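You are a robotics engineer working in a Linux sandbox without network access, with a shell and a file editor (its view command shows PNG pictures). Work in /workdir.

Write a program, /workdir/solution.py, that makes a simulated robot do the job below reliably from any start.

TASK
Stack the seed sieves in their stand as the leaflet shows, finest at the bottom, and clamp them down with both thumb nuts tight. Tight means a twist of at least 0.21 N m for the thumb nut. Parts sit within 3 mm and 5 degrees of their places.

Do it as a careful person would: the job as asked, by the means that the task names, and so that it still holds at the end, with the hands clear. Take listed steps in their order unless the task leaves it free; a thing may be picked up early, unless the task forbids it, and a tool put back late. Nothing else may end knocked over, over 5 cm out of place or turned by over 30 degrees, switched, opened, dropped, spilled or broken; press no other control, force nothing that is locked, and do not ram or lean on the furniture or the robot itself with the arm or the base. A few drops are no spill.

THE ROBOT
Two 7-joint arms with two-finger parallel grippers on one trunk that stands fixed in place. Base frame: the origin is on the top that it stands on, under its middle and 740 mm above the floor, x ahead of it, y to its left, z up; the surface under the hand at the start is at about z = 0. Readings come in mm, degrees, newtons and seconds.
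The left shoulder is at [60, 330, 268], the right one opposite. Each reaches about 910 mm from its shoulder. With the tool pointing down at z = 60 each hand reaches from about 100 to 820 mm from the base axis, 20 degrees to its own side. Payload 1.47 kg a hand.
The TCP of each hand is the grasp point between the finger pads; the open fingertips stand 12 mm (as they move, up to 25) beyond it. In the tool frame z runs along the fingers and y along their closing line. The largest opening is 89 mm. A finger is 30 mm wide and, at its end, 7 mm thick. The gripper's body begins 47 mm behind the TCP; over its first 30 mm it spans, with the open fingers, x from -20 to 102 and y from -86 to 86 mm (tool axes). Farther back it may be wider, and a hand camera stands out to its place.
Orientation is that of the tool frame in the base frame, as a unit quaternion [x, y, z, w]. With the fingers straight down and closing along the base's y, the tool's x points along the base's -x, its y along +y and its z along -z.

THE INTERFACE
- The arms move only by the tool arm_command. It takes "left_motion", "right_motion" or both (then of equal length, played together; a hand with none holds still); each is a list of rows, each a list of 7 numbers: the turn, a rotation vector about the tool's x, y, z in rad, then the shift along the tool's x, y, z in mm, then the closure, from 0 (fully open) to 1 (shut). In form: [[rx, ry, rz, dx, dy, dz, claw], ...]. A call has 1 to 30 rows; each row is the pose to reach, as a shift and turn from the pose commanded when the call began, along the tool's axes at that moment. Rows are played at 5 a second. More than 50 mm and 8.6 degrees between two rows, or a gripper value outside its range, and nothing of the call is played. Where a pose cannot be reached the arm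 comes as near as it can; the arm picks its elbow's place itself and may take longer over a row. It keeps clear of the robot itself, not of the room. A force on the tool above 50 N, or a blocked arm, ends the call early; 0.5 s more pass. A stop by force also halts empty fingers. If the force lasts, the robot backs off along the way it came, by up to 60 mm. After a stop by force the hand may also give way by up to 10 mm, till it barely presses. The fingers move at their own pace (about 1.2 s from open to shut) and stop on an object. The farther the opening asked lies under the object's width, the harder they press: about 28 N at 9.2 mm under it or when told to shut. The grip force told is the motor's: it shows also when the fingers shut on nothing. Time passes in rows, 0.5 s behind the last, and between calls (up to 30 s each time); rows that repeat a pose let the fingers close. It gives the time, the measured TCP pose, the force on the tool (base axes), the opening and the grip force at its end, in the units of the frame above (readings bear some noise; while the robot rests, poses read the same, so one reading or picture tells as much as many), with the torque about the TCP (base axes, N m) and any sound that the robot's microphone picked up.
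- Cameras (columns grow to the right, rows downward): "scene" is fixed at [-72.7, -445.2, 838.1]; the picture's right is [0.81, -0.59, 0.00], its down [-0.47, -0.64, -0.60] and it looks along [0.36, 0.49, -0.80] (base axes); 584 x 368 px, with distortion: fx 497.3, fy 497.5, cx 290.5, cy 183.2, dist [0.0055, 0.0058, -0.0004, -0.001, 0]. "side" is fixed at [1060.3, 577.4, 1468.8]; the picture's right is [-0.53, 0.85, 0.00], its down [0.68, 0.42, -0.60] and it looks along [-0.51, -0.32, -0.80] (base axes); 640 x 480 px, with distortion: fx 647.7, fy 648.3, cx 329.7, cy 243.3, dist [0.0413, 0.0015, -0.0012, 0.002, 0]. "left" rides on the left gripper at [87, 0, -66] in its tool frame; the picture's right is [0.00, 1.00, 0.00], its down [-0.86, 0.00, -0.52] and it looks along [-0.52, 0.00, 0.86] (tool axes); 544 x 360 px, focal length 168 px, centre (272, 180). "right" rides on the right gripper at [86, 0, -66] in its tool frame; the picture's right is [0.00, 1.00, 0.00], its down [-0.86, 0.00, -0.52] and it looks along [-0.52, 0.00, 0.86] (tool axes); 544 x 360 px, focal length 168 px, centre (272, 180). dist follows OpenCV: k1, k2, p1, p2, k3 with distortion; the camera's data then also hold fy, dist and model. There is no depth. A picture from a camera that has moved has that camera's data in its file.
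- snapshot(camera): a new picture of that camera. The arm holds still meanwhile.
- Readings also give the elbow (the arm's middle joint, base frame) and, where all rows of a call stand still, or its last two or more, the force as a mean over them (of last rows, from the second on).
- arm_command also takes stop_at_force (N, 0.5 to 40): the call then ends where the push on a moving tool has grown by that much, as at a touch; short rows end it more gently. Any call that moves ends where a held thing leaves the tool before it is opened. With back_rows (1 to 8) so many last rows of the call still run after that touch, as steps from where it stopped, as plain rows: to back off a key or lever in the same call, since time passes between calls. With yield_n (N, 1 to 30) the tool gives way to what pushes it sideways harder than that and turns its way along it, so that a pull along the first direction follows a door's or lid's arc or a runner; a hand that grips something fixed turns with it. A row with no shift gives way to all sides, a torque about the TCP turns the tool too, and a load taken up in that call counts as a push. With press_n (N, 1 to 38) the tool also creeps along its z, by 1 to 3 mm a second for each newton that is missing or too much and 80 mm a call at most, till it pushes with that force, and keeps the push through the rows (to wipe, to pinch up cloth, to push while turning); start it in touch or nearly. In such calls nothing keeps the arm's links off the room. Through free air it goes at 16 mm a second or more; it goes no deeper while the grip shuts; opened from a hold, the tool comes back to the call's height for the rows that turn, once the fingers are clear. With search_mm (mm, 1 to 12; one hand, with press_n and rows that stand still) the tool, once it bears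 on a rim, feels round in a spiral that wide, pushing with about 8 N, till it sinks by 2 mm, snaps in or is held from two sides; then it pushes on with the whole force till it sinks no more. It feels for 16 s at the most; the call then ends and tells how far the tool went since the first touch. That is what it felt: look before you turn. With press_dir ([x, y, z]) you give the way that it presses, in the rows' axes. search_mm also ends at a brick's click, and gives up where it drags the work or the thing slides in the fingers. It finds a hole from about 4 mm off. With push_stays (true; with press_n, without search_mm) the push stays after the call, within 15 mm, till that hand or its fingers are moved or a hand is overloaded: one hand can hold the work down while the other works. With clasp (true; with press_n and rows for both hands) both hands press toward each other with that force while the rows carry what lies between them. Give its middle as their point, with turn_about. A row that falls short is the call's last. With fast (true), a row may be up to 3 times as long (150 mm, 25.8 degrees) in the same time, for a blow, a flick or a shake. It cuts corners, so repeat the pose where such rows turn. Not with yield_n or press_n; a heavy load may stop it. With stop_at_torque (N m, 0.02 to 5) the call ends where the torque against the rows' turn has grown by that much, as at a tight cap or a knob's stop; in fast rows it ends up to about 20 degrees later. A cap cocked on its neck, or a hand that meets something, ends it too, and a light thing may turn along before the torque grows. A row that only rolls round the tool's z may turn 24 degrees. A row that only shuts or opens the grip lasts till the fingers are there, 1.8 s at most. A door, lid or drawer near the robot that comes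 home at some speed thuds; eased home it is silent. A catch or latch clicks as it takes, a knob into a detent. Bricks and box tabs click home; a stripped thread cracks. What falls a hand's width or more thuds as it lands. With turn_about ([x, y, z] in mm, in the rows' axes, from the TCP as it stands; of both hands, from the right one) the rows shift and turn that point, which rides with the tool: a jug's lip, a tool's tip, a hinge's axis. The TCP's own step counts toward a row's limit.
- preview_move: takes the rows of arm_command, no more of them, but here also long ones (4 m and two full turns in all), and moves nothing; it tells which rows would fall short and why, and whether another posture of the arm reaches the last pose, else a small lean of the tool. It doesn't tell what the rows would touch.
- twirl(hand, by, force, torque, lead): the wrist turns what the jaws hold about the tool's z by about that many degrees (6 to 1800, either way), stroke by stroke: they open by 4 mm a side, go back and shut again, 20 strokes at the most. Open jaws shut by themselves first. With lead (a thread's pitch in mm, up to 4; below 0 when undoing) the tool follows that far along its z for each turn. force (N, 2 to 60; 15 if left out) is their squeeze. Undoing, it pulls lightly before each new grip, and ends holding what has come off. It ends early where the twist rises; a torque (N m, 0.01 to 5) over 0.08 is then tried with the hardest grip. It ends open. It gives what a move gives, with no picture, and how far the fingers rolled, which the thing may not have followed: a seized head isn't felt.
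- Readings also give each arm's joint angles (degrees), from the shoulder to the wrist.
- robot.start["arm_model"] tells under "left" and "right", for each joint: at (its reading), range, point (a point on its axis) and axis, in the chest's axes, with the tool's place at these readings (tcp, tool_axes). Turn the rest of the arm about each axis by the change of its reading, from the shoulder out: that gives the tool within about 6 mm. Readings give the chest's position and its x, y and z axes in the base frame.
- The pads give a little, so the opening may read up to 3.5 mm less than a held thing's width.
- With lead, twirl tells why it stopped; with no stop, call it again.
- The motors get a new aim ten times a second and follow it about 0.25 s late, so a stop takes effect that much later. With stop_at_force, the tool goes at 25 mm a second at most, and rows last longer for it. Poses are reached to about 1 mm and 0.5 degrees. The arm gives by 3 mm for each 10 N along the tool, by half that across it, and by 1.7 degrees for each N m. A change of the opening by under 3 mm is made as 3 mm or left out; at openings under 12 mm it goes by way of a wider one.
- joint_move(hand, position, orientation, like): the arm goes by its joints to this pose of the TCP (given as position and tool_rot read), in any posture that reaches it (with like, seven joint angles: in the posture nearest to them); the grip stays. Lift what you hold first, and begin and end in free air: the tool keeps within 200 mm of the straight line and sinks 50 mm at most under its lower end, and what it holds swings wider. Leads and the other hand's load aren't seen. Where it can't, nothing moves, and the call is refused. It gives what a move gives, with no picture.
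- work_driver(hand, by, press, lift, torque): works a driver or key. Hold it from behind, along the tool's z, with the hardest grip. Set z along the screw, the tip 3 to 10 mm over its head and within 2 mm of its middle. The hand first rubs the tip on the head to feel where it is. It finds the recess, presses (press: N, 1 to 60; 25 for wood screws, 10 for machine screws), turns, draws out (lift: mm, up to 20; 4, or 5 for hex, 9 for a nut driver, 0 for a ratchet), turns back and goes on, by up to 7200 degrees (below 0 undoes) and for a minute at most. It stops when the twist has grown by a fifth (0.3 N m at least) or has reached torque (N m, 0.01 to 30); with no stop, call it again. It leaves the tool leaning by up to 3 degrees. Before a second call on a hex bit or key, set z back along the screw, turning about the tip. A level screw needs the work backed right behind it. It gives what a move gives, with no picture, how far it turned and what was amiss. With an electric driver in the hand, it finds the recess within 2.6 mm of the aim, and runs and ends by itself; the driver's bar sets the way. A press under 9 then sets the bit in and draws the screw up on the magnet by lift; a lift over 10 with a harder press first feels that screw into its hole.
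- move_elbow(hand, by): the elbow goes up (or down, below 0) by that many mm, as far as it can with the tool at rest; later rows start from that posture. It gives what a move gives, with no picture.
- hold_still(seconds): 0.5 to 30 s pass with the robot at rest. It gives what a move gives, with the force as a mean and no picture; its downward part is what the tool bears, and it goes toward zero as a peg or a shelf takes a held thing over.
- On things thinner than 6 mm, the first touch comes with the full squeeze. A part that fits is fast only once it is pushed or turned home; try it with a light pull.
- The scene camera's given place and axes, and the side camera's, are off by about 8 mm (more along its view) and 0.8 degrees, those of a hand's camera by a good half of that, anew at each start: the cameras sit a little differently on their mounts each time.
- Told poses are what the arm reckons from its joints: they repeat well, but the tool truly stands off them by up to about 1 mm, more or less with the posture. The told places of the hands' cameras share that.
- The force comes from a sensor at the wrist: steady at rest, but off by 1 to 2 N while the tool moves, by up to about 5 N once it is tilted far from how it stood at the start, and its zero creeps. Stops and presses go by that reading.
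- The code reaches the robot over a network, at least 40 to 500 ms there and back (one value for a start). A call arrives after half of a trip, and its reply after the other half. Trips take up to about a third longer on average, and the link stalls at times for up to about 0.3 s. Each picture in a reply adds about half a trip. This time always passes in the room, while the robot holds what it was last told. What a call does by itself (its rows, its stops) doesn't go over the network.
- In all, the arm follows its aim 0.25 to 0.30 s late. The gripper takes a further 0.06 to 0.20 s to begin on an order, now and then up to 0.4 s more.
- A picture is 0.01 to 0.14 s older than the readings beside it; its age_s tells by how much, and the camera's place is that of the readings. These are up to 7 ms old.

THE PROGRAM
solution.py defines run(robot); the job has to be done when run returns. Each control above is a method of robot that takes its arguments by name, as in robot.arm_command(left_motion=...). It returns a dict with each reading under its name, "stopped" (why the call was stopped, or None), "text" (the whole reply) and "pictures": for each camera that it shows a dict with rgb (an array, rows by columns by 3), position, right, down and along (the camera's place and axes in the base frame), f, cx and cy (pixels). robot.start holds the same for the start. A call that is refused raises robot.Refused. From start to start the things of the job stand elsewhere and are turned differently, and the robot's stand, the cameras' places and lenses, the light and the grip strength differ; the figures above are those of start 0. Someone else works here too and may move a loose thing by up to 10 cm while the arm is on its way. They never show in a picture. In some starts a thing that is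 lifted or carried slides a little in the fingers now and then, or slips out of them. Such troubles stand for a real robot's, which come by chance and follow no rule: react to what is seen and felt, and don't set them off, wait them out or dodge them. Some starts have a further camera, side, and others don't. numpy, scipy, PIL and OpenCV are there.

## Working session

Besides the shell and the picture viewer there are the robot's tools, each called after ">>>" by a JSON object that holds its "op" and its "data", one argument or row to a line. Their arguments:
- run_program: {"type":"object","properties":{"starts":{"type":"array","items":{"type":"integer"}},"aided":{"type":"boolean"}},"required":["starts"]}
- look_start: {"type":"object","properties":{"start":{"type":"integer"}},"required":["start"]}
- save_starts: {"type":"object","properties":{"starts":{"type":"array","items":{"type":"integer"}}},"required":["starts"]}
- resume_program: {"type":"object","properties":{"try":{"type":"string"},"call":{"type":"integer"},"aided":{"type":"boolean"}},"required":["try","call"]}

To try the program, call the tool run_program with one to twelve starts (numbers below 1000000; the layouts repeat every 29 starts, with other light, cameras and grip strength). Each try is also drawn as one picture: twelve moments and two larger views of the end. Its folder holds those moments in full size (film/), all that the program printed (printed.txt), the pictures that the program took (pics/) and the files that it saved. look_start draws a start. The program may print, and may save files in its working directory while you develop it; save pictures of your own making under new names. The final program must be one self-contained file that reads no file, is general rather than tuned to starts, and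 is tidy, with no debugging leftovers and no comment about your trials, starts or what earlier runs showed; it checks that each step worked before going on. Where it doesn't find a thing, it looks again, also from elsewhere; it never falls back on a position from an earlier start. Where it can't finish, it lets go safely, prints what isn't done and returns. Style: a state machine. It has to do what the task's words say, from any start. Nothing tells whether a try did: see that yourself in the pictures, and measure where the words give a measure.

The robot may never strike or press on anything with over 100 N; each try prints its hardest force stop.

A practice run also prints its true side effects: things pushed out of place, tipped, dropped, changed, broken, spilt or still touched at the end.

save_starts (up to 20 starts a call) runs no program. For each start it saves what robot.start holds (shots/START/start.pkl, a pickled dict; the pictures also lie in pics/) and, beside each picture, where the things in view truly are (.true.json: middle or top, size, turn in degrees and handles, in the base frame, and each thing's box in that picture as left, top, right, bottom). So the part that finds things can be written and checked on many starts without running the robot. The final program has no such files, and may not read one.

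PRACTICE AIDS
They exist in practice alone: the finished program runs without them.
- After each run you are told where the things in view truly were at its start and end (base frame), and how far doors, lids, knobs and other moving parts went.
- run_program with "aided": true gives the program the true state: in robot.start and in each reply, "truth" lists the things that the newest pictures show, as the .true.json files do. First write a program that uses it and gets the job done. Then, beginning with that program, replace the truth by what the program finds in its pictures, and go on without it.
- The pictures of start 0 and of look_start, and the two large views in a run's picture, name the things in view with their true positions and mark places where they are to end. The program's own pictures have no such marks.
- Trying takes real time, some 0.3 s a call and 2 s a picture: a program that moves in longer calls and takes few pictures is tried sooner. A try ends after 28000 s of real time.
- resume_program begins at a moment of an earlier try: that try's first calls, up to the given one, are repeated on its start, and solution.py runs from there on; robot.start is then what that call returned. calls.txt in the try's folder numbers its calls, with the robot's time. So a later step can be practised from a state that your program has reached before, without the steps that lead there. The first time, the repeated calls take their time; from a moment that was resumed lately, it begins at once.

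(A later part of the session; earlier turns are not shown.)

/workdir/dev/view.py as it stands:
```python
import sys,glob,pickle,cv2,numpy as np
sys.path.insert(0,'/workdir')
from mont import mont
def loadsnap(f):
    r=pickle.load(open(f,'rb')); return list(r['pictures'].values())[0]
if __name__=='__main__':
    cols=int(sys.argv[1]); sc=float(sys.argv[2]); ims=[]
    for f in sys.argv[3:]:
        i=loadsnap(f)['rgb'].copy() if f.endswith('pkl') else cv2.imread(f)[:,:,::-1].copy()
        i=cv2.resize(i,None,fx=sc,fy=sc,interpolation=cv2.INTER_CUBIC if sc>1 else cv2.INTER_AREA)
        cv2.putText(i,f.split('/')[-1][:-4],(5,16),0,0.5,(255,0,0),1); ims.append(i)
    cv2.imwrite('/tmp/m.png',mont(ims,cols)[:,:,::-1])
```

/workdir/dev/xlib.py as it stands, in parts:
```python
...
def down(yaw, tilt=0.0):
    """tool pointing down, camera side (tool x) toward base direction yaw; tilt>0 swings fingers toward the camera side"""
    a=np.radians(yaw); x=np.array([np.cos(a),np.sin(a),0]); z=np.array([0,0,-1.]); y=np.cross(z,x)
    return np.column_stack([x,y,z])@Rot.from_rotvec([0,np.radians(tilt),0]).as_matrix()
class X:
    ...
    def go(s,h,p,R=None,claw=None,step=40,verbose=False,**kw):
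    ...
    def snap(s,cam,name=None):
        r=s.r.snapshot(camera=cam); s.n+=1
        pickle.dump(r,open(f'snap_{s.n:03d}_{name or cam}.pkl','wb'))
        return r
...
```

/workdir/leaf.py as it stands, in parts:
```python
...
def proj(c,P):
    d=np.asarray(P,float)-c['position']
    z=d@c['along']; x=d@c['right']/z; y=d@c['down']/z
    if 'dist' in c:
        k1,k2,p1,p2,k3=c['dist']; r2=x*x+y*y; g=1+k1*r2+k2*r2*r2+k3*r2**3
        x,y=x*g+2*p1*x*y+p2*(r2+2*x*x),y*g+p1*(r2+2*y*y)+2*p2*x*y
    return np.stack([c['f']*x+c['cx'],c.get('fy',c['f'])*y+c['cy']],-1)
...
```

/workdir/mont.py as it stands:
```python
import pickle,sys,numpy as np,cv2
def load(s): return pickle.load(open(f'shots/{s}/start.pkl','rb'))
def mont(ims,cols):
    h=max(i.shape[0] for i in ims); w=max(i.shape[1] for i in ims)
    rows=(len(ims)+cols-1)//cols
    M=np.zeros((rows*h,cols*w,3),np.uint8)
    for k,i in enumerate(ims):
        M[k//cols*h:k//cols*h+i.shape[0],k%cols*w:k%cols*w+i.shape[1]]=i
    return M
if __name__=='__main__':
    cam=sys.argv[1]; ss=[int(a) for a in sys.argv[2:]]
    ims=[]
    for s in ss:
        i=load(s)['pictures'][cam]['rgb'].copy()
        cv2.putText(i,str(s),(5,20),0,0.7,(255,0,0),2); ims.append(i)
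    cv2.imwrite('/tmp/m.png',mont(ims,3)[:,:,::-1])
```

View /tmp/m1.png

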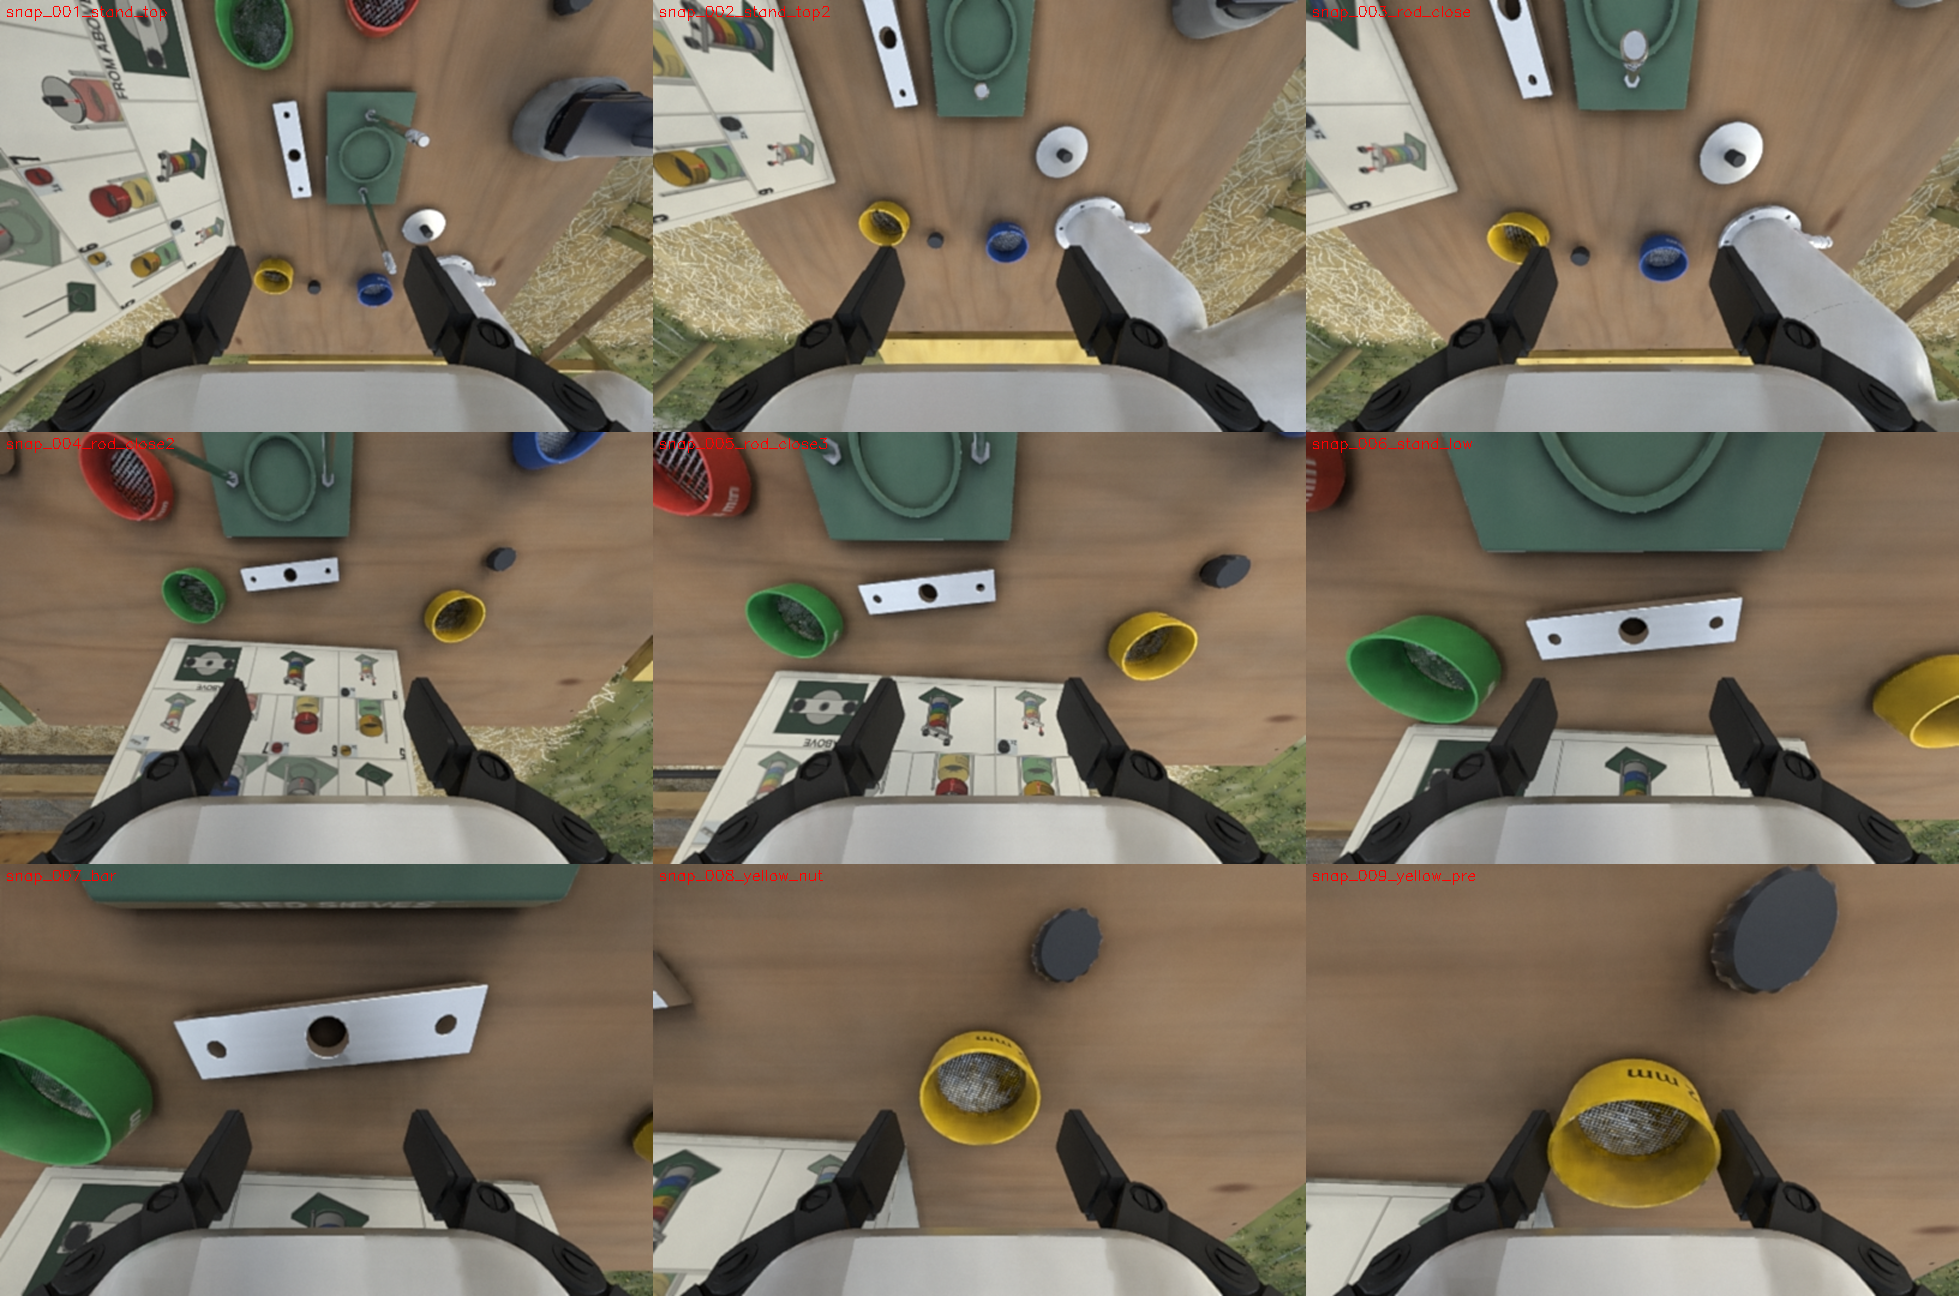

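View /tmp/m.png

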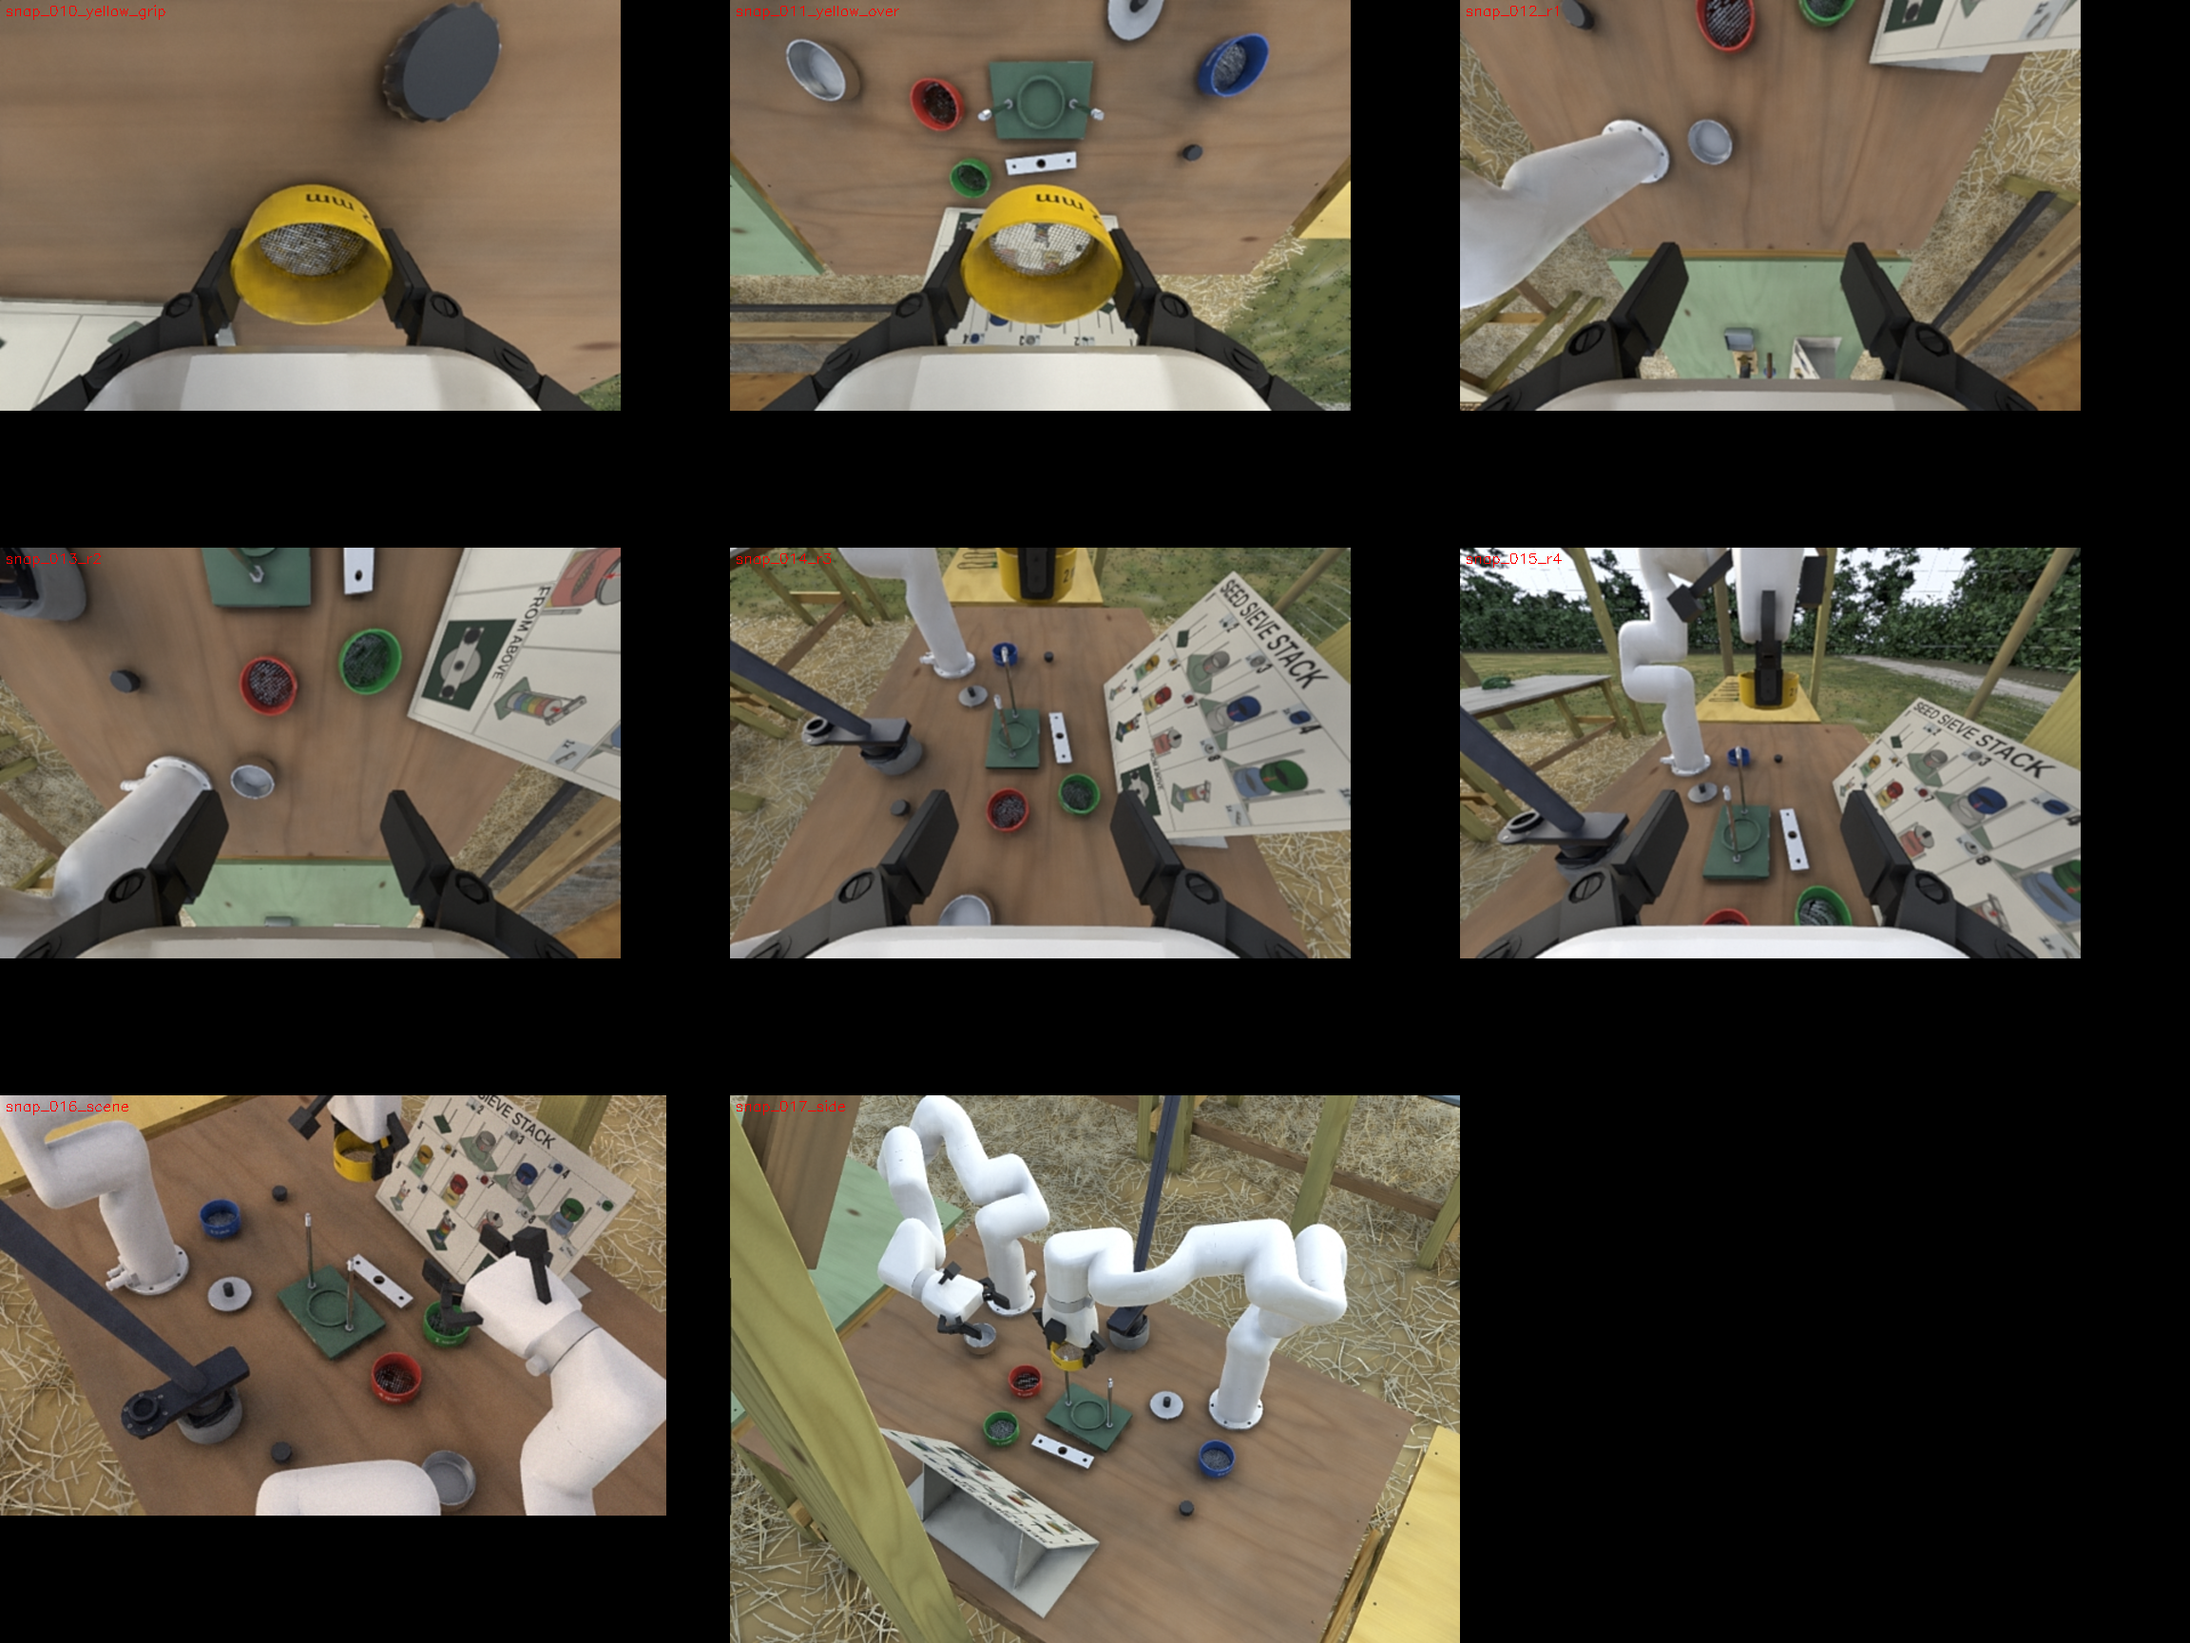

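```bash
cd /workdir; cat > dev/ortho.py <<'E'
import sys; sys.path.insert(0,'/workdir'); sys.path.insert(0,'/workdir/dev')
from view import *
from leaf import proj
def ortho(c,o,eu,ev,ur,vr,sc=3,grid=10,lab=20):
    u,v=np.meshgrid(np.arange(ur[0],ur[1],1/sc),np.arange(vr[1],vr[0],-1/sc))
    P=np.array(o,float)+u[...,None]*np.array(eu,float)+v[...,None]*np.array(ev,float)
    p=proj(c,P).astype(np.float32)
    i=cv2.remap(c['rgb'],p[...,0],p[...,1],cv2.INTER_CUBIC)
    if grid:
        g=i.copy()
        for a in range(int(np.ceil(ur[0]/grid))*grid,int(ur[1]),grid):
            x=int(round((a-ur[0])*sc)); cv2.line(g,(x,0),(x,g.shape[0]),(0,255,255),1)
        for a in range(int(np.ceil(vr[0]/grid))*grid,int(vr[1]),grid):
            y=int(round((vr[1]-a)*sc)); cv2.line(g,(0,y),(g.shape[1],y),(0,255,255),1)
        i=cv2.addWeighted(i,.8,g,.2,0)
        for a in range(int(np.ceil(ur[0]/lab))*lab,int(ur[1]),lab):
            cv2.putText(i,str(a),(int((a-ur[0])*sc)-8,i.shape[0]-4),0,0.35,(255,0,255),1)
        for a in range(int(np.ceil(vr[0]/lab))*lab,int(vr[1]),lab):
            cv2.putText(i,str(a),(0,int((vr[1]-a)*sc)+4),0,0.35,(255,0,255),1)
    return i
def out(ims,cols=None): cv2.imwrite('/tmp/m.png',mont(ims,cols or len(ims))[:,:,::-1])
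E
cat > solution.py <<'E'
import sys; sys.path.insert(0,'/workdir/dev')
from xlib import *
import os
def run(robot):
    x=X(robot)
    x.go('right',[300,-350,330],down(180))
    x.go('left',[446,312,240],down(180)); 
    x.go('left',[446,312,28],down(180)); 
    x.go('left',[446,312,28],down(180),claw=1); x.go('left',[446,312,28],down(180),claw=1)
    x.go('left',[446,312,300],down(180)); 
    x.go('left',[330,50,330],down(180));x.go('left',[330,50,330],down(180))
    x.go('right',[330,-300,330],down(90))
    x.go('right',[330,-200,330],down(90,60))
    x.go('right',[330,-110,380],down(90,110))
    x.snap('right','r_side')
    x.go('right',[330,-50,240],down(90,100))
    x.snap('right','r_spigot')
    x.go('right',[330,-20,240],down(90,110))
    x.snap('right','r_spigot2')
    x.go('right',[330,-160,380],down(90,110))
    x.go('left',[330,50,330],down(270));x.go('left',[330,50,330],down(270))
    x.snap('right','r_front')
    x.go('left',[330,50,330],down(360));x.go('left',[330,50,330],down(360))
    x.go('left',[330,50,330],down(450));x.go('left',[330,50,330],down(450))
    x.snap('right','r_back')
    x.go('left',[330,50,330],down(360))
    x.go('left',[330,50,330],down(270))
    x.go('left',[446,312,300],down(180)); 
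    x.go('left',[446,312,29],down(180)); 
    x.go('left',[446,312,29],down(180),claw=0); 
    x.go('left',[446,312,100],down(180)); 
    x.go('left',[359,356,100],down(180)); 
    x.go('left',[359,356,27],down(180),claw=0.4); x.snap('left','nut_pre')
    x.go('left',[359,356,27],down(180),claw=1);x.go('left',[359,356,27],down(180),claw=1,verbose=True); x.snap('left','nut_grip')
    x.go('left',[359,356,300],down(180))
    x.go('left',[330,50,330],down(180));x.go('left',[330,50,330],down(180))
    x.go('right',[330,0,260],down(90,110))
    x.snap('right','r_nut')
    x.go('right',[330,-110,380],down(90,110))
    x.go('left',[330,50,400],down(180)@Rot.from_rotvec([np.radians(-60),0,0]).as_matrix())
    x.snap('right','r_nut2')
    x.go('right',[330,-20,350],down(90,110))
    x.snap('right','r_nut3')
    x.go('left',[330,200,400],down(180))
    x.go('right',[330,-110,380],down(90,100))
    x.go('right',[270,-60,230],down(90,90))
    x.go('right',[270,-30,140],down(90,80))
    x.snap('right','r_rod')
E
```

```text
(no output)
```

>>> {"op": "run_program", "data": {
  "starts": [0]
}}

```text
start 0: the program ran to its end; ended at 77 s after 52 calls; force stops 0; side effects: sieve nut1 is still touched; picture: runs/006_start0/film.png
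truly, at the start (base frame, mm): catch pan middle [223.0, -302.0, 18.0], turned 163.0 degrees; blue seed sieve middle [220.0, 357.0, 18.0], turned -31.0 degrees; green seed sieve middle [411.0, -99.0, 18.0], turned -44.0 degrees; yellow seed sieve middle [446.0, 312.0, 18.0], turned 69.0 degrees; red seed sieve middle [272.0, -130.0, 18.0], turned -56.0 degrees; sieve lid middle [143.0, 189.0, 18.0], turned 20.0 degrees; clamp bar middle [381.0, 50.0, 7.0], turned -84.0 degrees; thumb nut middle [55.0, -126.0, 12.0], turned 141.0 degrees; thumb nut middle [359.0, 356.0, 12.0], turned -163.0 degrees; seed sieve leaflet middle [604.0, 22.0, 133.0], turned -94.0 degrees; sieve stand middle [270.0, 50.0, 100.0], turned -90.0 degrees
truly, at the end (base frame, mm): catch pan middle [223.0, -302.0, 18.0], turned 163.0 degrees; blue seed sieve middle [220.0, 357.0, 18.0], turned -31.0 degrees; green seed sieve middle [411.0, -99.0, 18.0], turned -44.0 degrees; yellow seed sieve middle [445.0, 313.0, 18.0], turned 68.0 degrees; red seed sieve middle [272.0, -130.0, 18.0], turned -56.0 degrees; sieve lid middle [143.0, 189.0, 18.0], turned 20.0 degrees; clamp bar middle [381.0, 50.0, 7.0], turned -84.0 degrees; thumb nut middle [55.0, -126.0, 12.0], turned 141.0 degrees; thumb nut middle [329.0, 200.0, 384.0], turned -163.0 degrees; sieve stand middle [270.0, 50.0, 100.0], turned -90.0 degrees; seed sieve leaflet middle [604.0, 22.0, 133.0], turned -94.0 degrees
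[0.1 0.1 0.2] [-0.11  0.11 -0.11] J [73.2, -52.3, -89.7, 156.9, -72.7, 55.8, -135.3] F [0.7, 0.1, 2.5] None [] t 55.7
time: 55.7
left_position: [359.1, 356.1, 27.2]
left_tool_rot: [0.001, 1.0, -0.001, -0.001]
left_ft_force: [0.7, 0.1, 2.5]
left_torque: [0.0, 0.01, -0.01]
left_opening: 30.8
left_grip_force: 27.2
left_joint angles: [73.2, -52.3, -89.7, 156.9, -72.7, 55.8, -135.3]
left_elbow: [43.0, 567.0, 447.1]
right_position: [329.5, -159.8, 380.7]
right_tool_rot: [-0.408, -0.405, -0.578, 0.579]
right_ft_force: [-0.2, 0.0, -0.4]
right_torque: [0.05, 0.02, -0.04]
right_opening: 88.9
right_grip_force: 0.1
right_joint angles: [64.2, -84.4, -74.3, 164.5, 46.6, 45.0, -112.8]
right_elbow: [-21.1, -613.0, 310.0]
left joints allow a turn about the tool's z of: [40.0, -350.0]
chest position: [0.1, 0.1, 268.1]
chest axes: [[1.0, 0.0, 0.0], [0.0, 1.0, 0.0], [0.0, 0.0, 1.0]]
go left [359 356 300] err [-1.1  0.2 -0.7] [-0.11 -0.11  0.  ] J [63.5, -57.9, -43.0, 133.9, -35.4, 94.4, -146.1] F [-0.1, 0.0, -0.3] None [] t 57.8
go left [330  50 330] err [0.3 0.8 0.8] [-0.23 -0.11  0.  ] J [85.6, -21.7, -32.6, 117.8, -11.6, 80.7, -123.2] F [0.0, 0.3, -0.5] None [] t 60.7
go left [330  50 330] err [-0.9 -0.7 -0.5] [0.23 0.34 0.  ] J [85.7, -21.1, -32.7, 117.5, -11.2, 81.0, -123.3] F [0.0, 0.0, -0.4] None [] t 62.3
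go right [330   0 260] err [0.5 0.7 0.1] [ 0.15  0.04 -0.23] J [106.5, -104.2, -96.8, 158.8, 53.1, 10.3, -153.4] F [-0.3, -0.1, -0.2] None [] t 64.2
go right [ 330 -110  380] err [-0.4 -0.3 -0.2] [-0.01 -0.07  0.05] J [77.0, -87.4, -72.4, 165.2, 53.9, 32.1, -120.9] F [-0.4, 0.2, -0.4] None [] t 66.1
go left [330  50 400] err [0.1 0.6 0.4] [-0.1  -0.1  -0.06] J [87.3, 26.6, -32.8, 70.4, -27.5, 133.8, -139.8] F [0.4, 0.0, 0.0] None [] t 68.3
go right [330 -20 350] err [ 0.4 -0.3  0.2] [ 0.22 -0.07  0.05] J [105.6, -100.6, -76.7, 160.4, 64.6, 7.0, -144.5] F [-0.5, 0.0, -0.6] None [] t 69.5
go left [330 200 400] err [0.  0.  0.5] [-0.   -0.23  0.  ] J [84.1, -43.9, -33.3, 116.5, -23.0, 101.3, -126.0] F [0.3, 0.1, -0.4] None [] t 71.8
go right [ 330 -110  380] err [0.2 0.6 0.2] [-0.31 -0.05 -0.06] J [72.7, -79.1, -62.8, 163.8, 51.7, 34.1, -110.9] F [-0.4, 0.0, -0.1] None [] t 73.1
go right [270 -60 230] err [-0.5 -1.3 -0.4] [ 0.06 -0.06  0.17] J [75.6, -55.9, -70.4, 173.2, 76.1, 38.0, -148.9] F [0.2, -0.1, -0.1] None [] t 75.2
go right [270 -30 140] err [0.2 1.  0.6] [-0.15 -0.18 -0.04] J [105.0, -47.9, -89.0, 165.5, 95.4, 30.4, -173.6] F [-0.3, -0.2, 0.0] None [] t 76.5
```

```bash
cd /workdir; ls runs/006_start0/*.pkl; cat > /tmp/a.py <<'E'
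import sys; sys.path.insert(0,'/workdir/dev')
from ortho import *
L=lambda n: loadsnap(glob.glob(f'runs/006_start0/snap_*_{n}.pkl')[0])
out([ortho(L(n),[330,50,330],[1,0,0],[0,0,1],(-110,110),(-35,230),3) for n in ['r_side','r_front','r_back']])
E
python3 /tmp/a.py; cp /tmp/m.png /tmp/m1.png; python3 dev/view.py 3 1.1 runs/006_start0/snap_*{spigot,spigot2,nut_grip,r_nut,r_nut3,r_rod}.pkl
```

```text
runs/006_start0/snap_001_r_side.pkl
runs/006_start0/snap_002_r_spigot.pkl
runs/006_start0/snap_003_r_spigot2.pkl
runs/006_start0/snap_004_r_front.pkl
runs/006_start0/snap_005_r_back.pkl
runs/006_start0/snap_006_nut_pre.pkl
runs/006_start0/snap_007_nut_grip.pkl
runs/006_start0/snap_008_r_nut.pkl
runs/006_start0/snap_009_r_nut2.pkl
runs/006_start0/snap_010_r_nut3.pkl
runs/006_start0/snap_011_r_rod.pkl
```

View /tmp/m1.png

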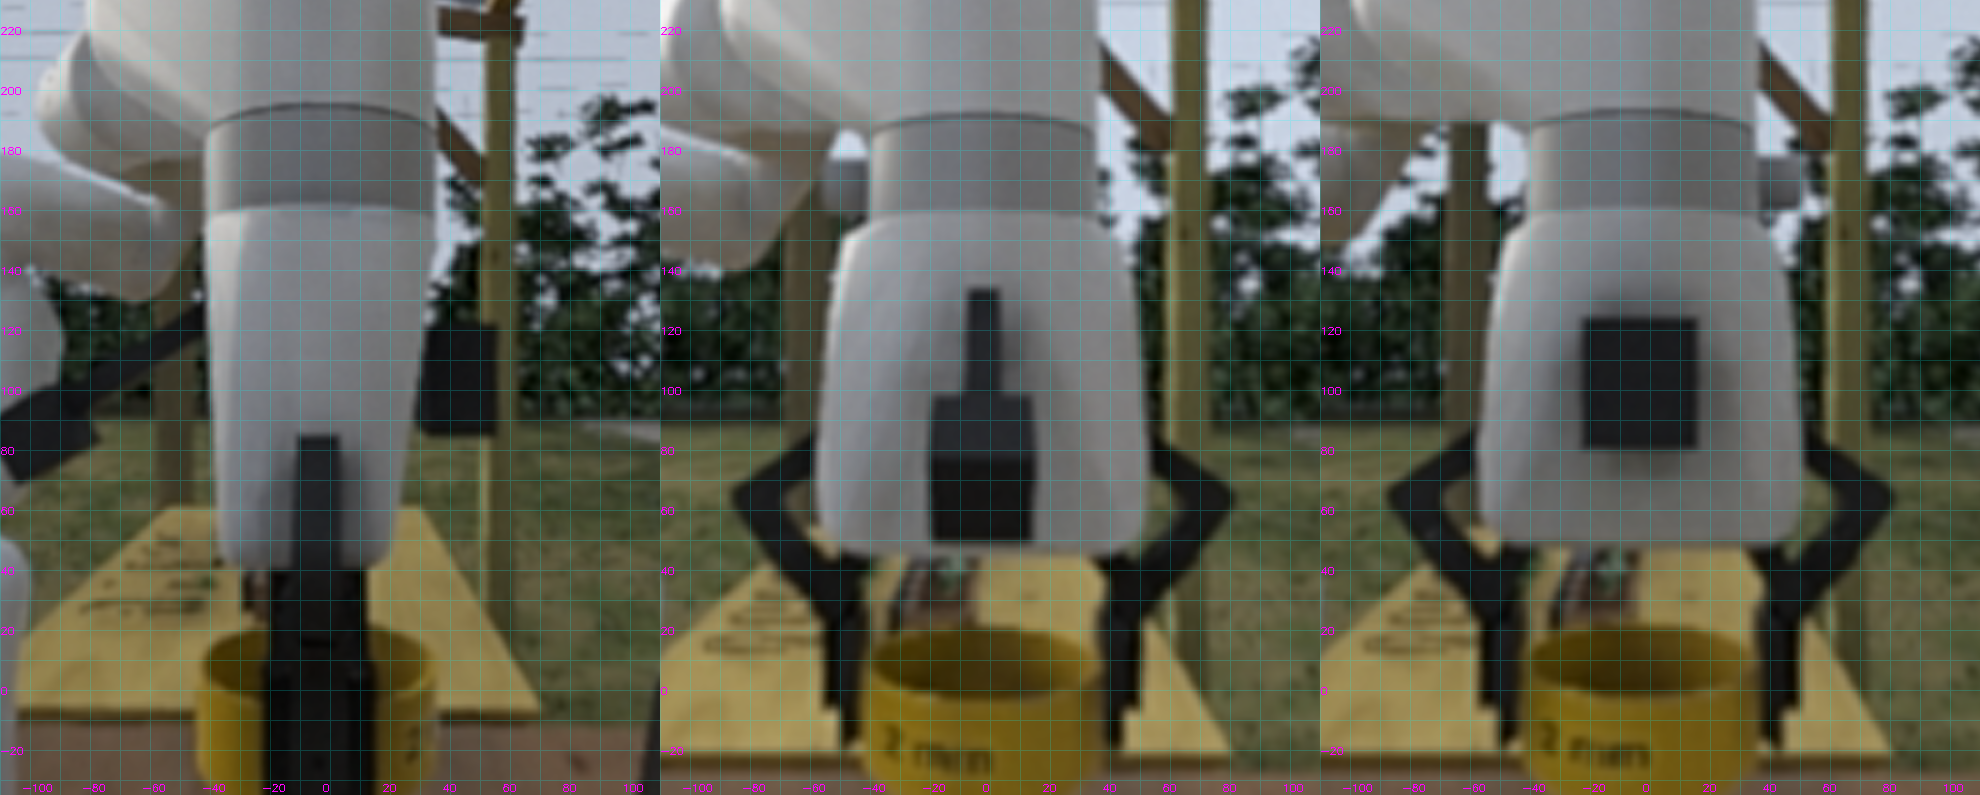

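View /tmp/m.png

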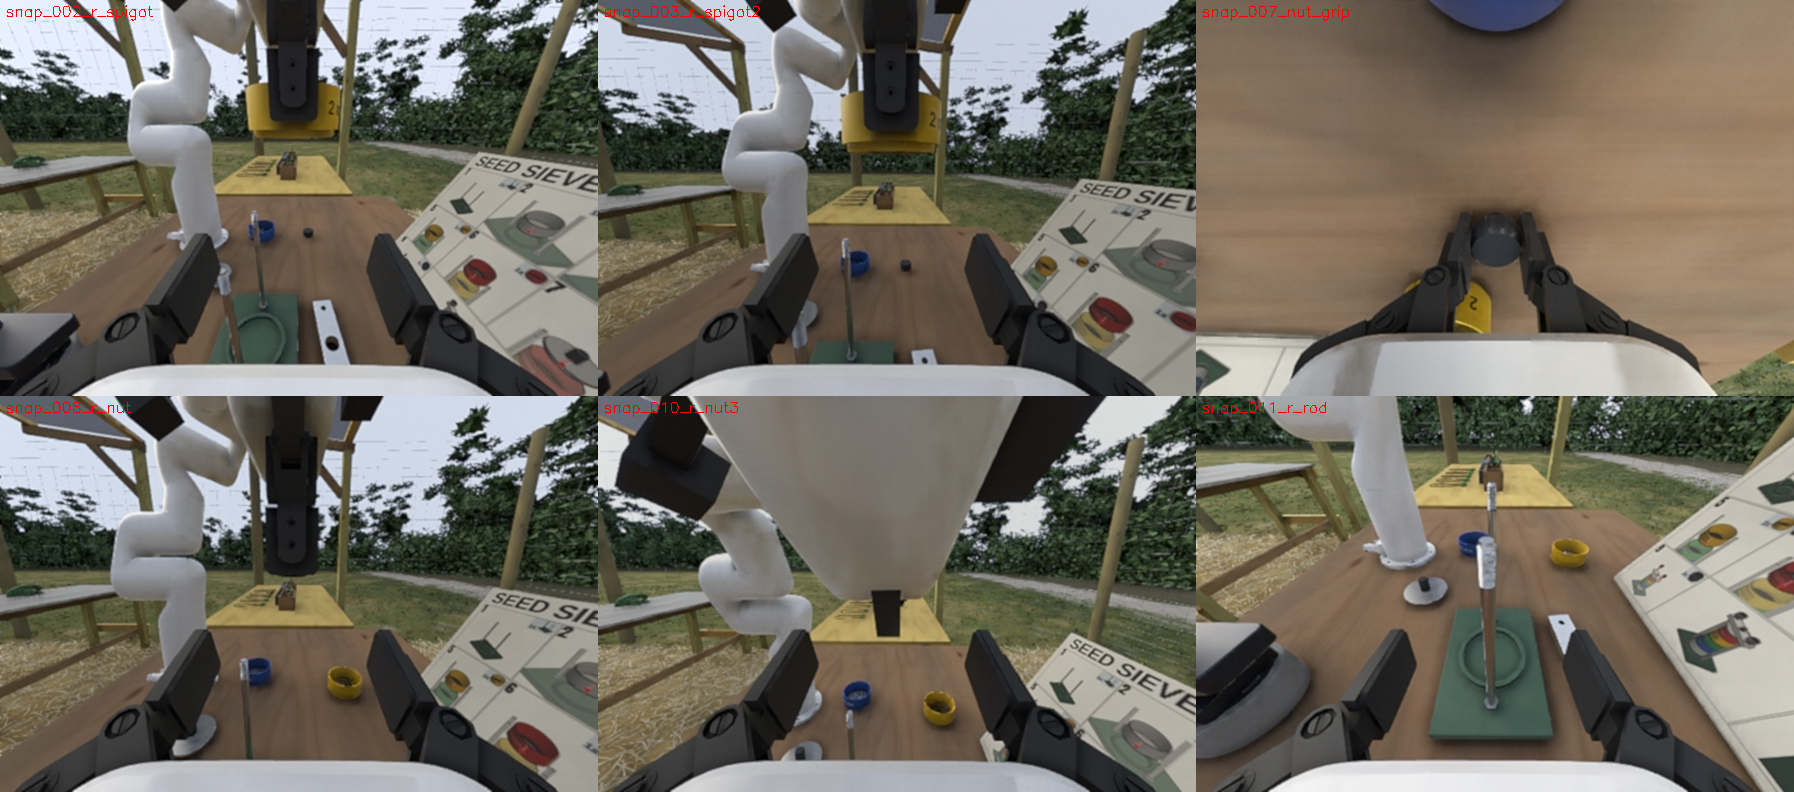

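```bash
cd /workdir; cat > /tmp/a.py <<'E'
import sys; sys.path.insert(0,'/workdir/dev')
from ortho import *
L=lambda n,r=6: loadsnap(glob.glob(f'runs/00{r}_start0/snap_*_{n}.pkl')[0])
a=ortho(L('r_spigot2'),[330,50,330],[1,0,0],[0,0,1],(-55,45),(-45,25),6,5,10)
b=ortho(L('r_rod'),[270,-6,0],[1,0,0],[0,0,1],(-30,20),(150,220),6,5,10)
c=ortho(L('rod_close3',5),[270,50,14],[0,1,0],[-1,0,0],(-95,95),(-70,10),4,5,10)
d=ortho(L('bar',5),[381,50,14],[0,1,0],[-1,0,0],(-85,85),(-35,35),4,5,10)
e=ortho(L('r_rod'),[270,-35,0],[1,0,0],[0,0,1],(-70,70),(-10,60),4,5,10)
M=np.zeros((760,1600,3),np.uint8)
def put(i,x,y): M[y:y+i.shape[0],x:x+i.shape[1]]=i
put(a,0,0);put(b,600,0);put(e,900,0);put(c,0,430);put(d,800,430)
out([M])
E
python3 /tmp/a.py
```

```text
(no output)
```

View /tmp/m.png

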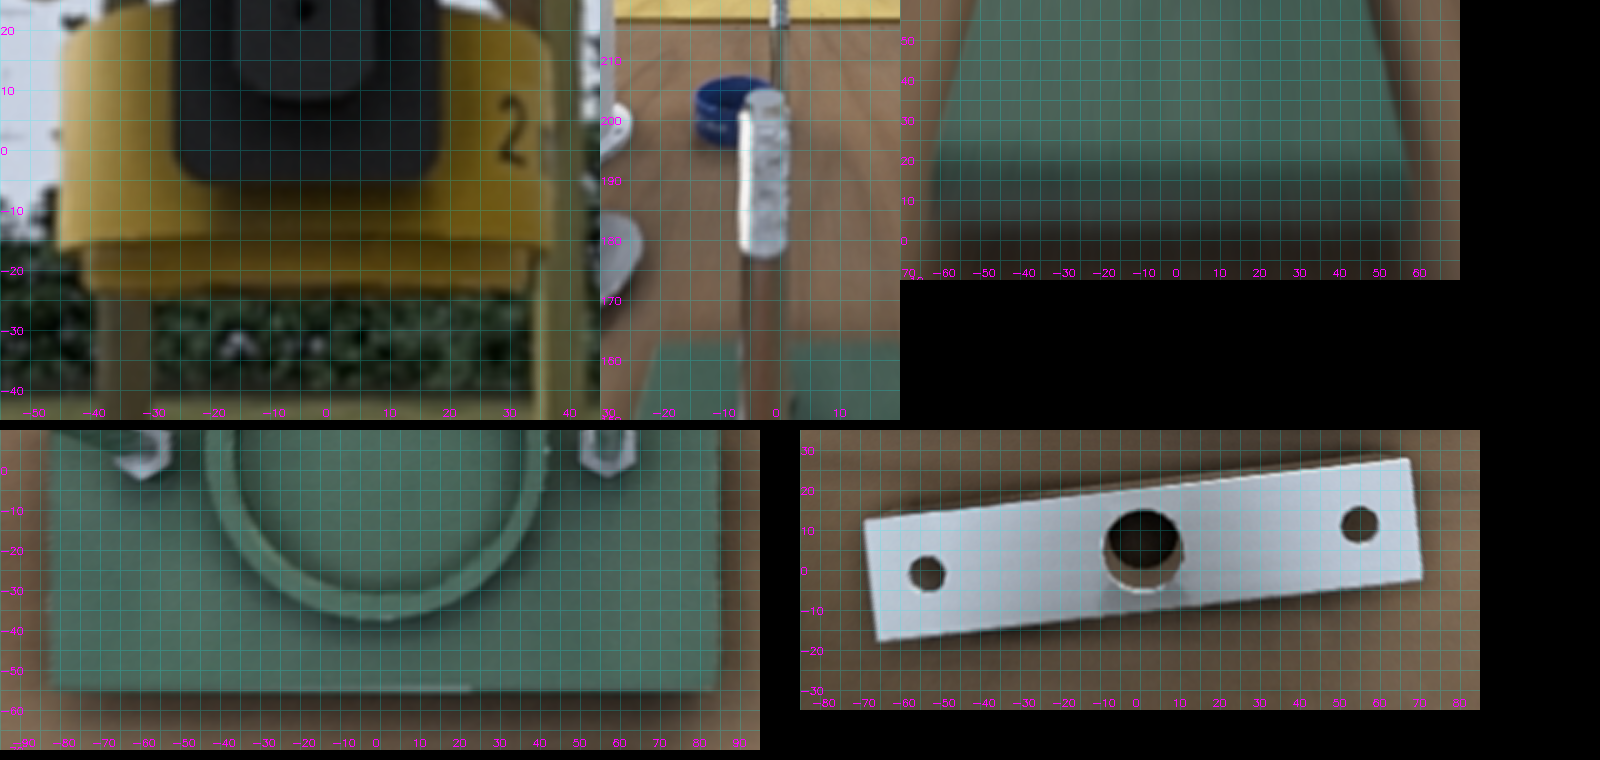

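```bash
cd /workdir; cat > dev/xlib2.py <<'E'
import numpy as np, cv2, pickle, time
from scipy.spatial.transform import Rotation as Rot
from xlib import down
class X:
    def __init__(s,robot):
        s.r=robot; s.last=robot.start; s.n=0
        s.claw={h:(0. if s.last[h+'_opening']>85 else 1.) for h in('left','right')}
        s.cmd={h:s.pose(h) for h in('left','right')}
    def pose(s,h):
        return np.array(s.last[h+'_position'],float), Rot.from_quat(s.last[h+'_tool_rot']).as_matrix()
    def rows(s,h,p,R,claw,step=40,astep=7.5):
        p0,R0=s.cmd[h]; d=R0.T@(np.array(p,float)-p0); w=Rot.from_matrix(R0.T@R).as_rotvec()
        n=int(max(1,np.ceil(np.linalg.norm(d)/step),np.ceil(np.degrees(np.linalg.norm(w))/astep)))
        return [[*map(float,w*k/n),*map(float,d*k/n),float(claw)] for k in range(1,n+1)]
    def rep(s,tag,h,p,R):
        q,Q=s.pose(h); L=s.last
        print(tag,h[0],np.round(p,1),'err',np.round(q-p,1),np.round(np.degrees(Rot.from_matrix(Q@R.T).as_rotvec()),1),'J',[int(j) for j in L[h+'_joint angles']],'F',L[h+'_ft_force'],'T',L[h+'_torque'],'op',L[h+'_opening'],L['stopped'],'t',L['time'])
        ex=[l for l in L['text'].split('\n') if not l.startswith(('left','right','time','chest'))]
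        if ex: print('    ',ex)
    def go(s,h,p=None,R=None,claw=None,step=40,hold=0,**kw):
        if p is None: p=s.cmd[h][0]
        p=np.array(p,float)
        if R is None: R=s.cmd[h][1]
        if claw is None: claw=s.claw[h]
        s.claw[h]=claw
        rows=s.rows(h,p,R,claw,step); rows+=[rows[-1]]*hold
        assert len(rows)<=30
        s.last=s.r.arm_command(**{h+'_motion':rows},**kw)
        s.cmd[h]=(p,R)
        s.rep('go',h,p,R)
        if s.last['stopped'] or 'press_n' in kw: s.cmd[h]=s.pose(h)
        return s.last
    def call(s,name,h,**kw):
        s.last=getattr(s.r,name)(hand=h,**kw); s.rep(name,h,*s.cmd[h]); s.cmd[h]=s.pose(h); return s.last
    def snap(s,cam,name=None):
        r=s.r.snapshot(camera=cam); s.n+=1
        r['state']={k:v for k,v in s.last.items() if k not in('pictures','arm_model')}
        pickle.dump(r,open(f'snap_{s.n:03d}_{name or cam}.pkl','wb'))
        return r
    def truth(s,name,r=None):
        return [t for t in (r or s.last)['truth'] if name in t['name']]
E
cat > solution.py <<'E'
import sys; sys.path.insert(0,'/workdir/dev')
from xlib2 import *
def run(robot):
    x=X(robot)
    T={n:x.truth(n,robot.start) for n in('pan','blue','green','yellow','red','lid','bar','nut','stand')}
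    S=np.array(T['stand'][0]['centre'][:2])
    x.go('left',[300,350,300],down(238))
    x.go('right',[300,-300,300],down(122))
    h='right'
    for d in [(0,0,0),(0,0,0),(.3,0,0),(.6,0,0),(.9,0,0),(1.2,0,0),(1.5,0,0),(1.2,0,0),(.9,0,0),(.6,0,0),(.3,0,0),(0,0,0),(0,.5,0),(0,1,0),(0,1.5,0),(0,1,0),(0,.5,0),(0,0,0),(0,0,-5),(0,0,-10),(0,0,-15),(0,0,-20)]:
        x.go(h,np.array([300,-300,300])+d)
    top=50
    for n,h in[('pan','right'),('blue','left'),('green','right'),('yellow','left'),('red','right')]:
        print(n)
        c=np.array(T[n][0]['centre'][:2]); R=down(122 if h=='right' else 238)
        x.go(h,[*c,260],R); x.go(h,[*c,80]); x.snap(h,n+'_look'); x.go(h,[*c,28],step=15); x.go(h,claw=1,hold=3); x.snap(h,n+'_held')
        x.go(h,[*c,260]); x.go(h,[*S,260]); x.snap(h,n+'_high');x.go(h,[*S,top-8+20]); r=x.snap(h,n+'_over'); print(x.truth(n,r))
        x.go(h,[*S,top-8+12]);
        x.go(h,[*S,top-8-8],step=1,stop_at_force=5); r=x.snap(h,n+'_down'); print(x.truth(n,r))
        x.go(h,claw=0,hold=1); x.go(h,[*S,260]); r=x.snap(h,n+'_after'); print(x.truth(n,r))
        x.go(h,[300,350 if h=='left' else -350,300])
        top+=30
E
```

```text
(no output)
```

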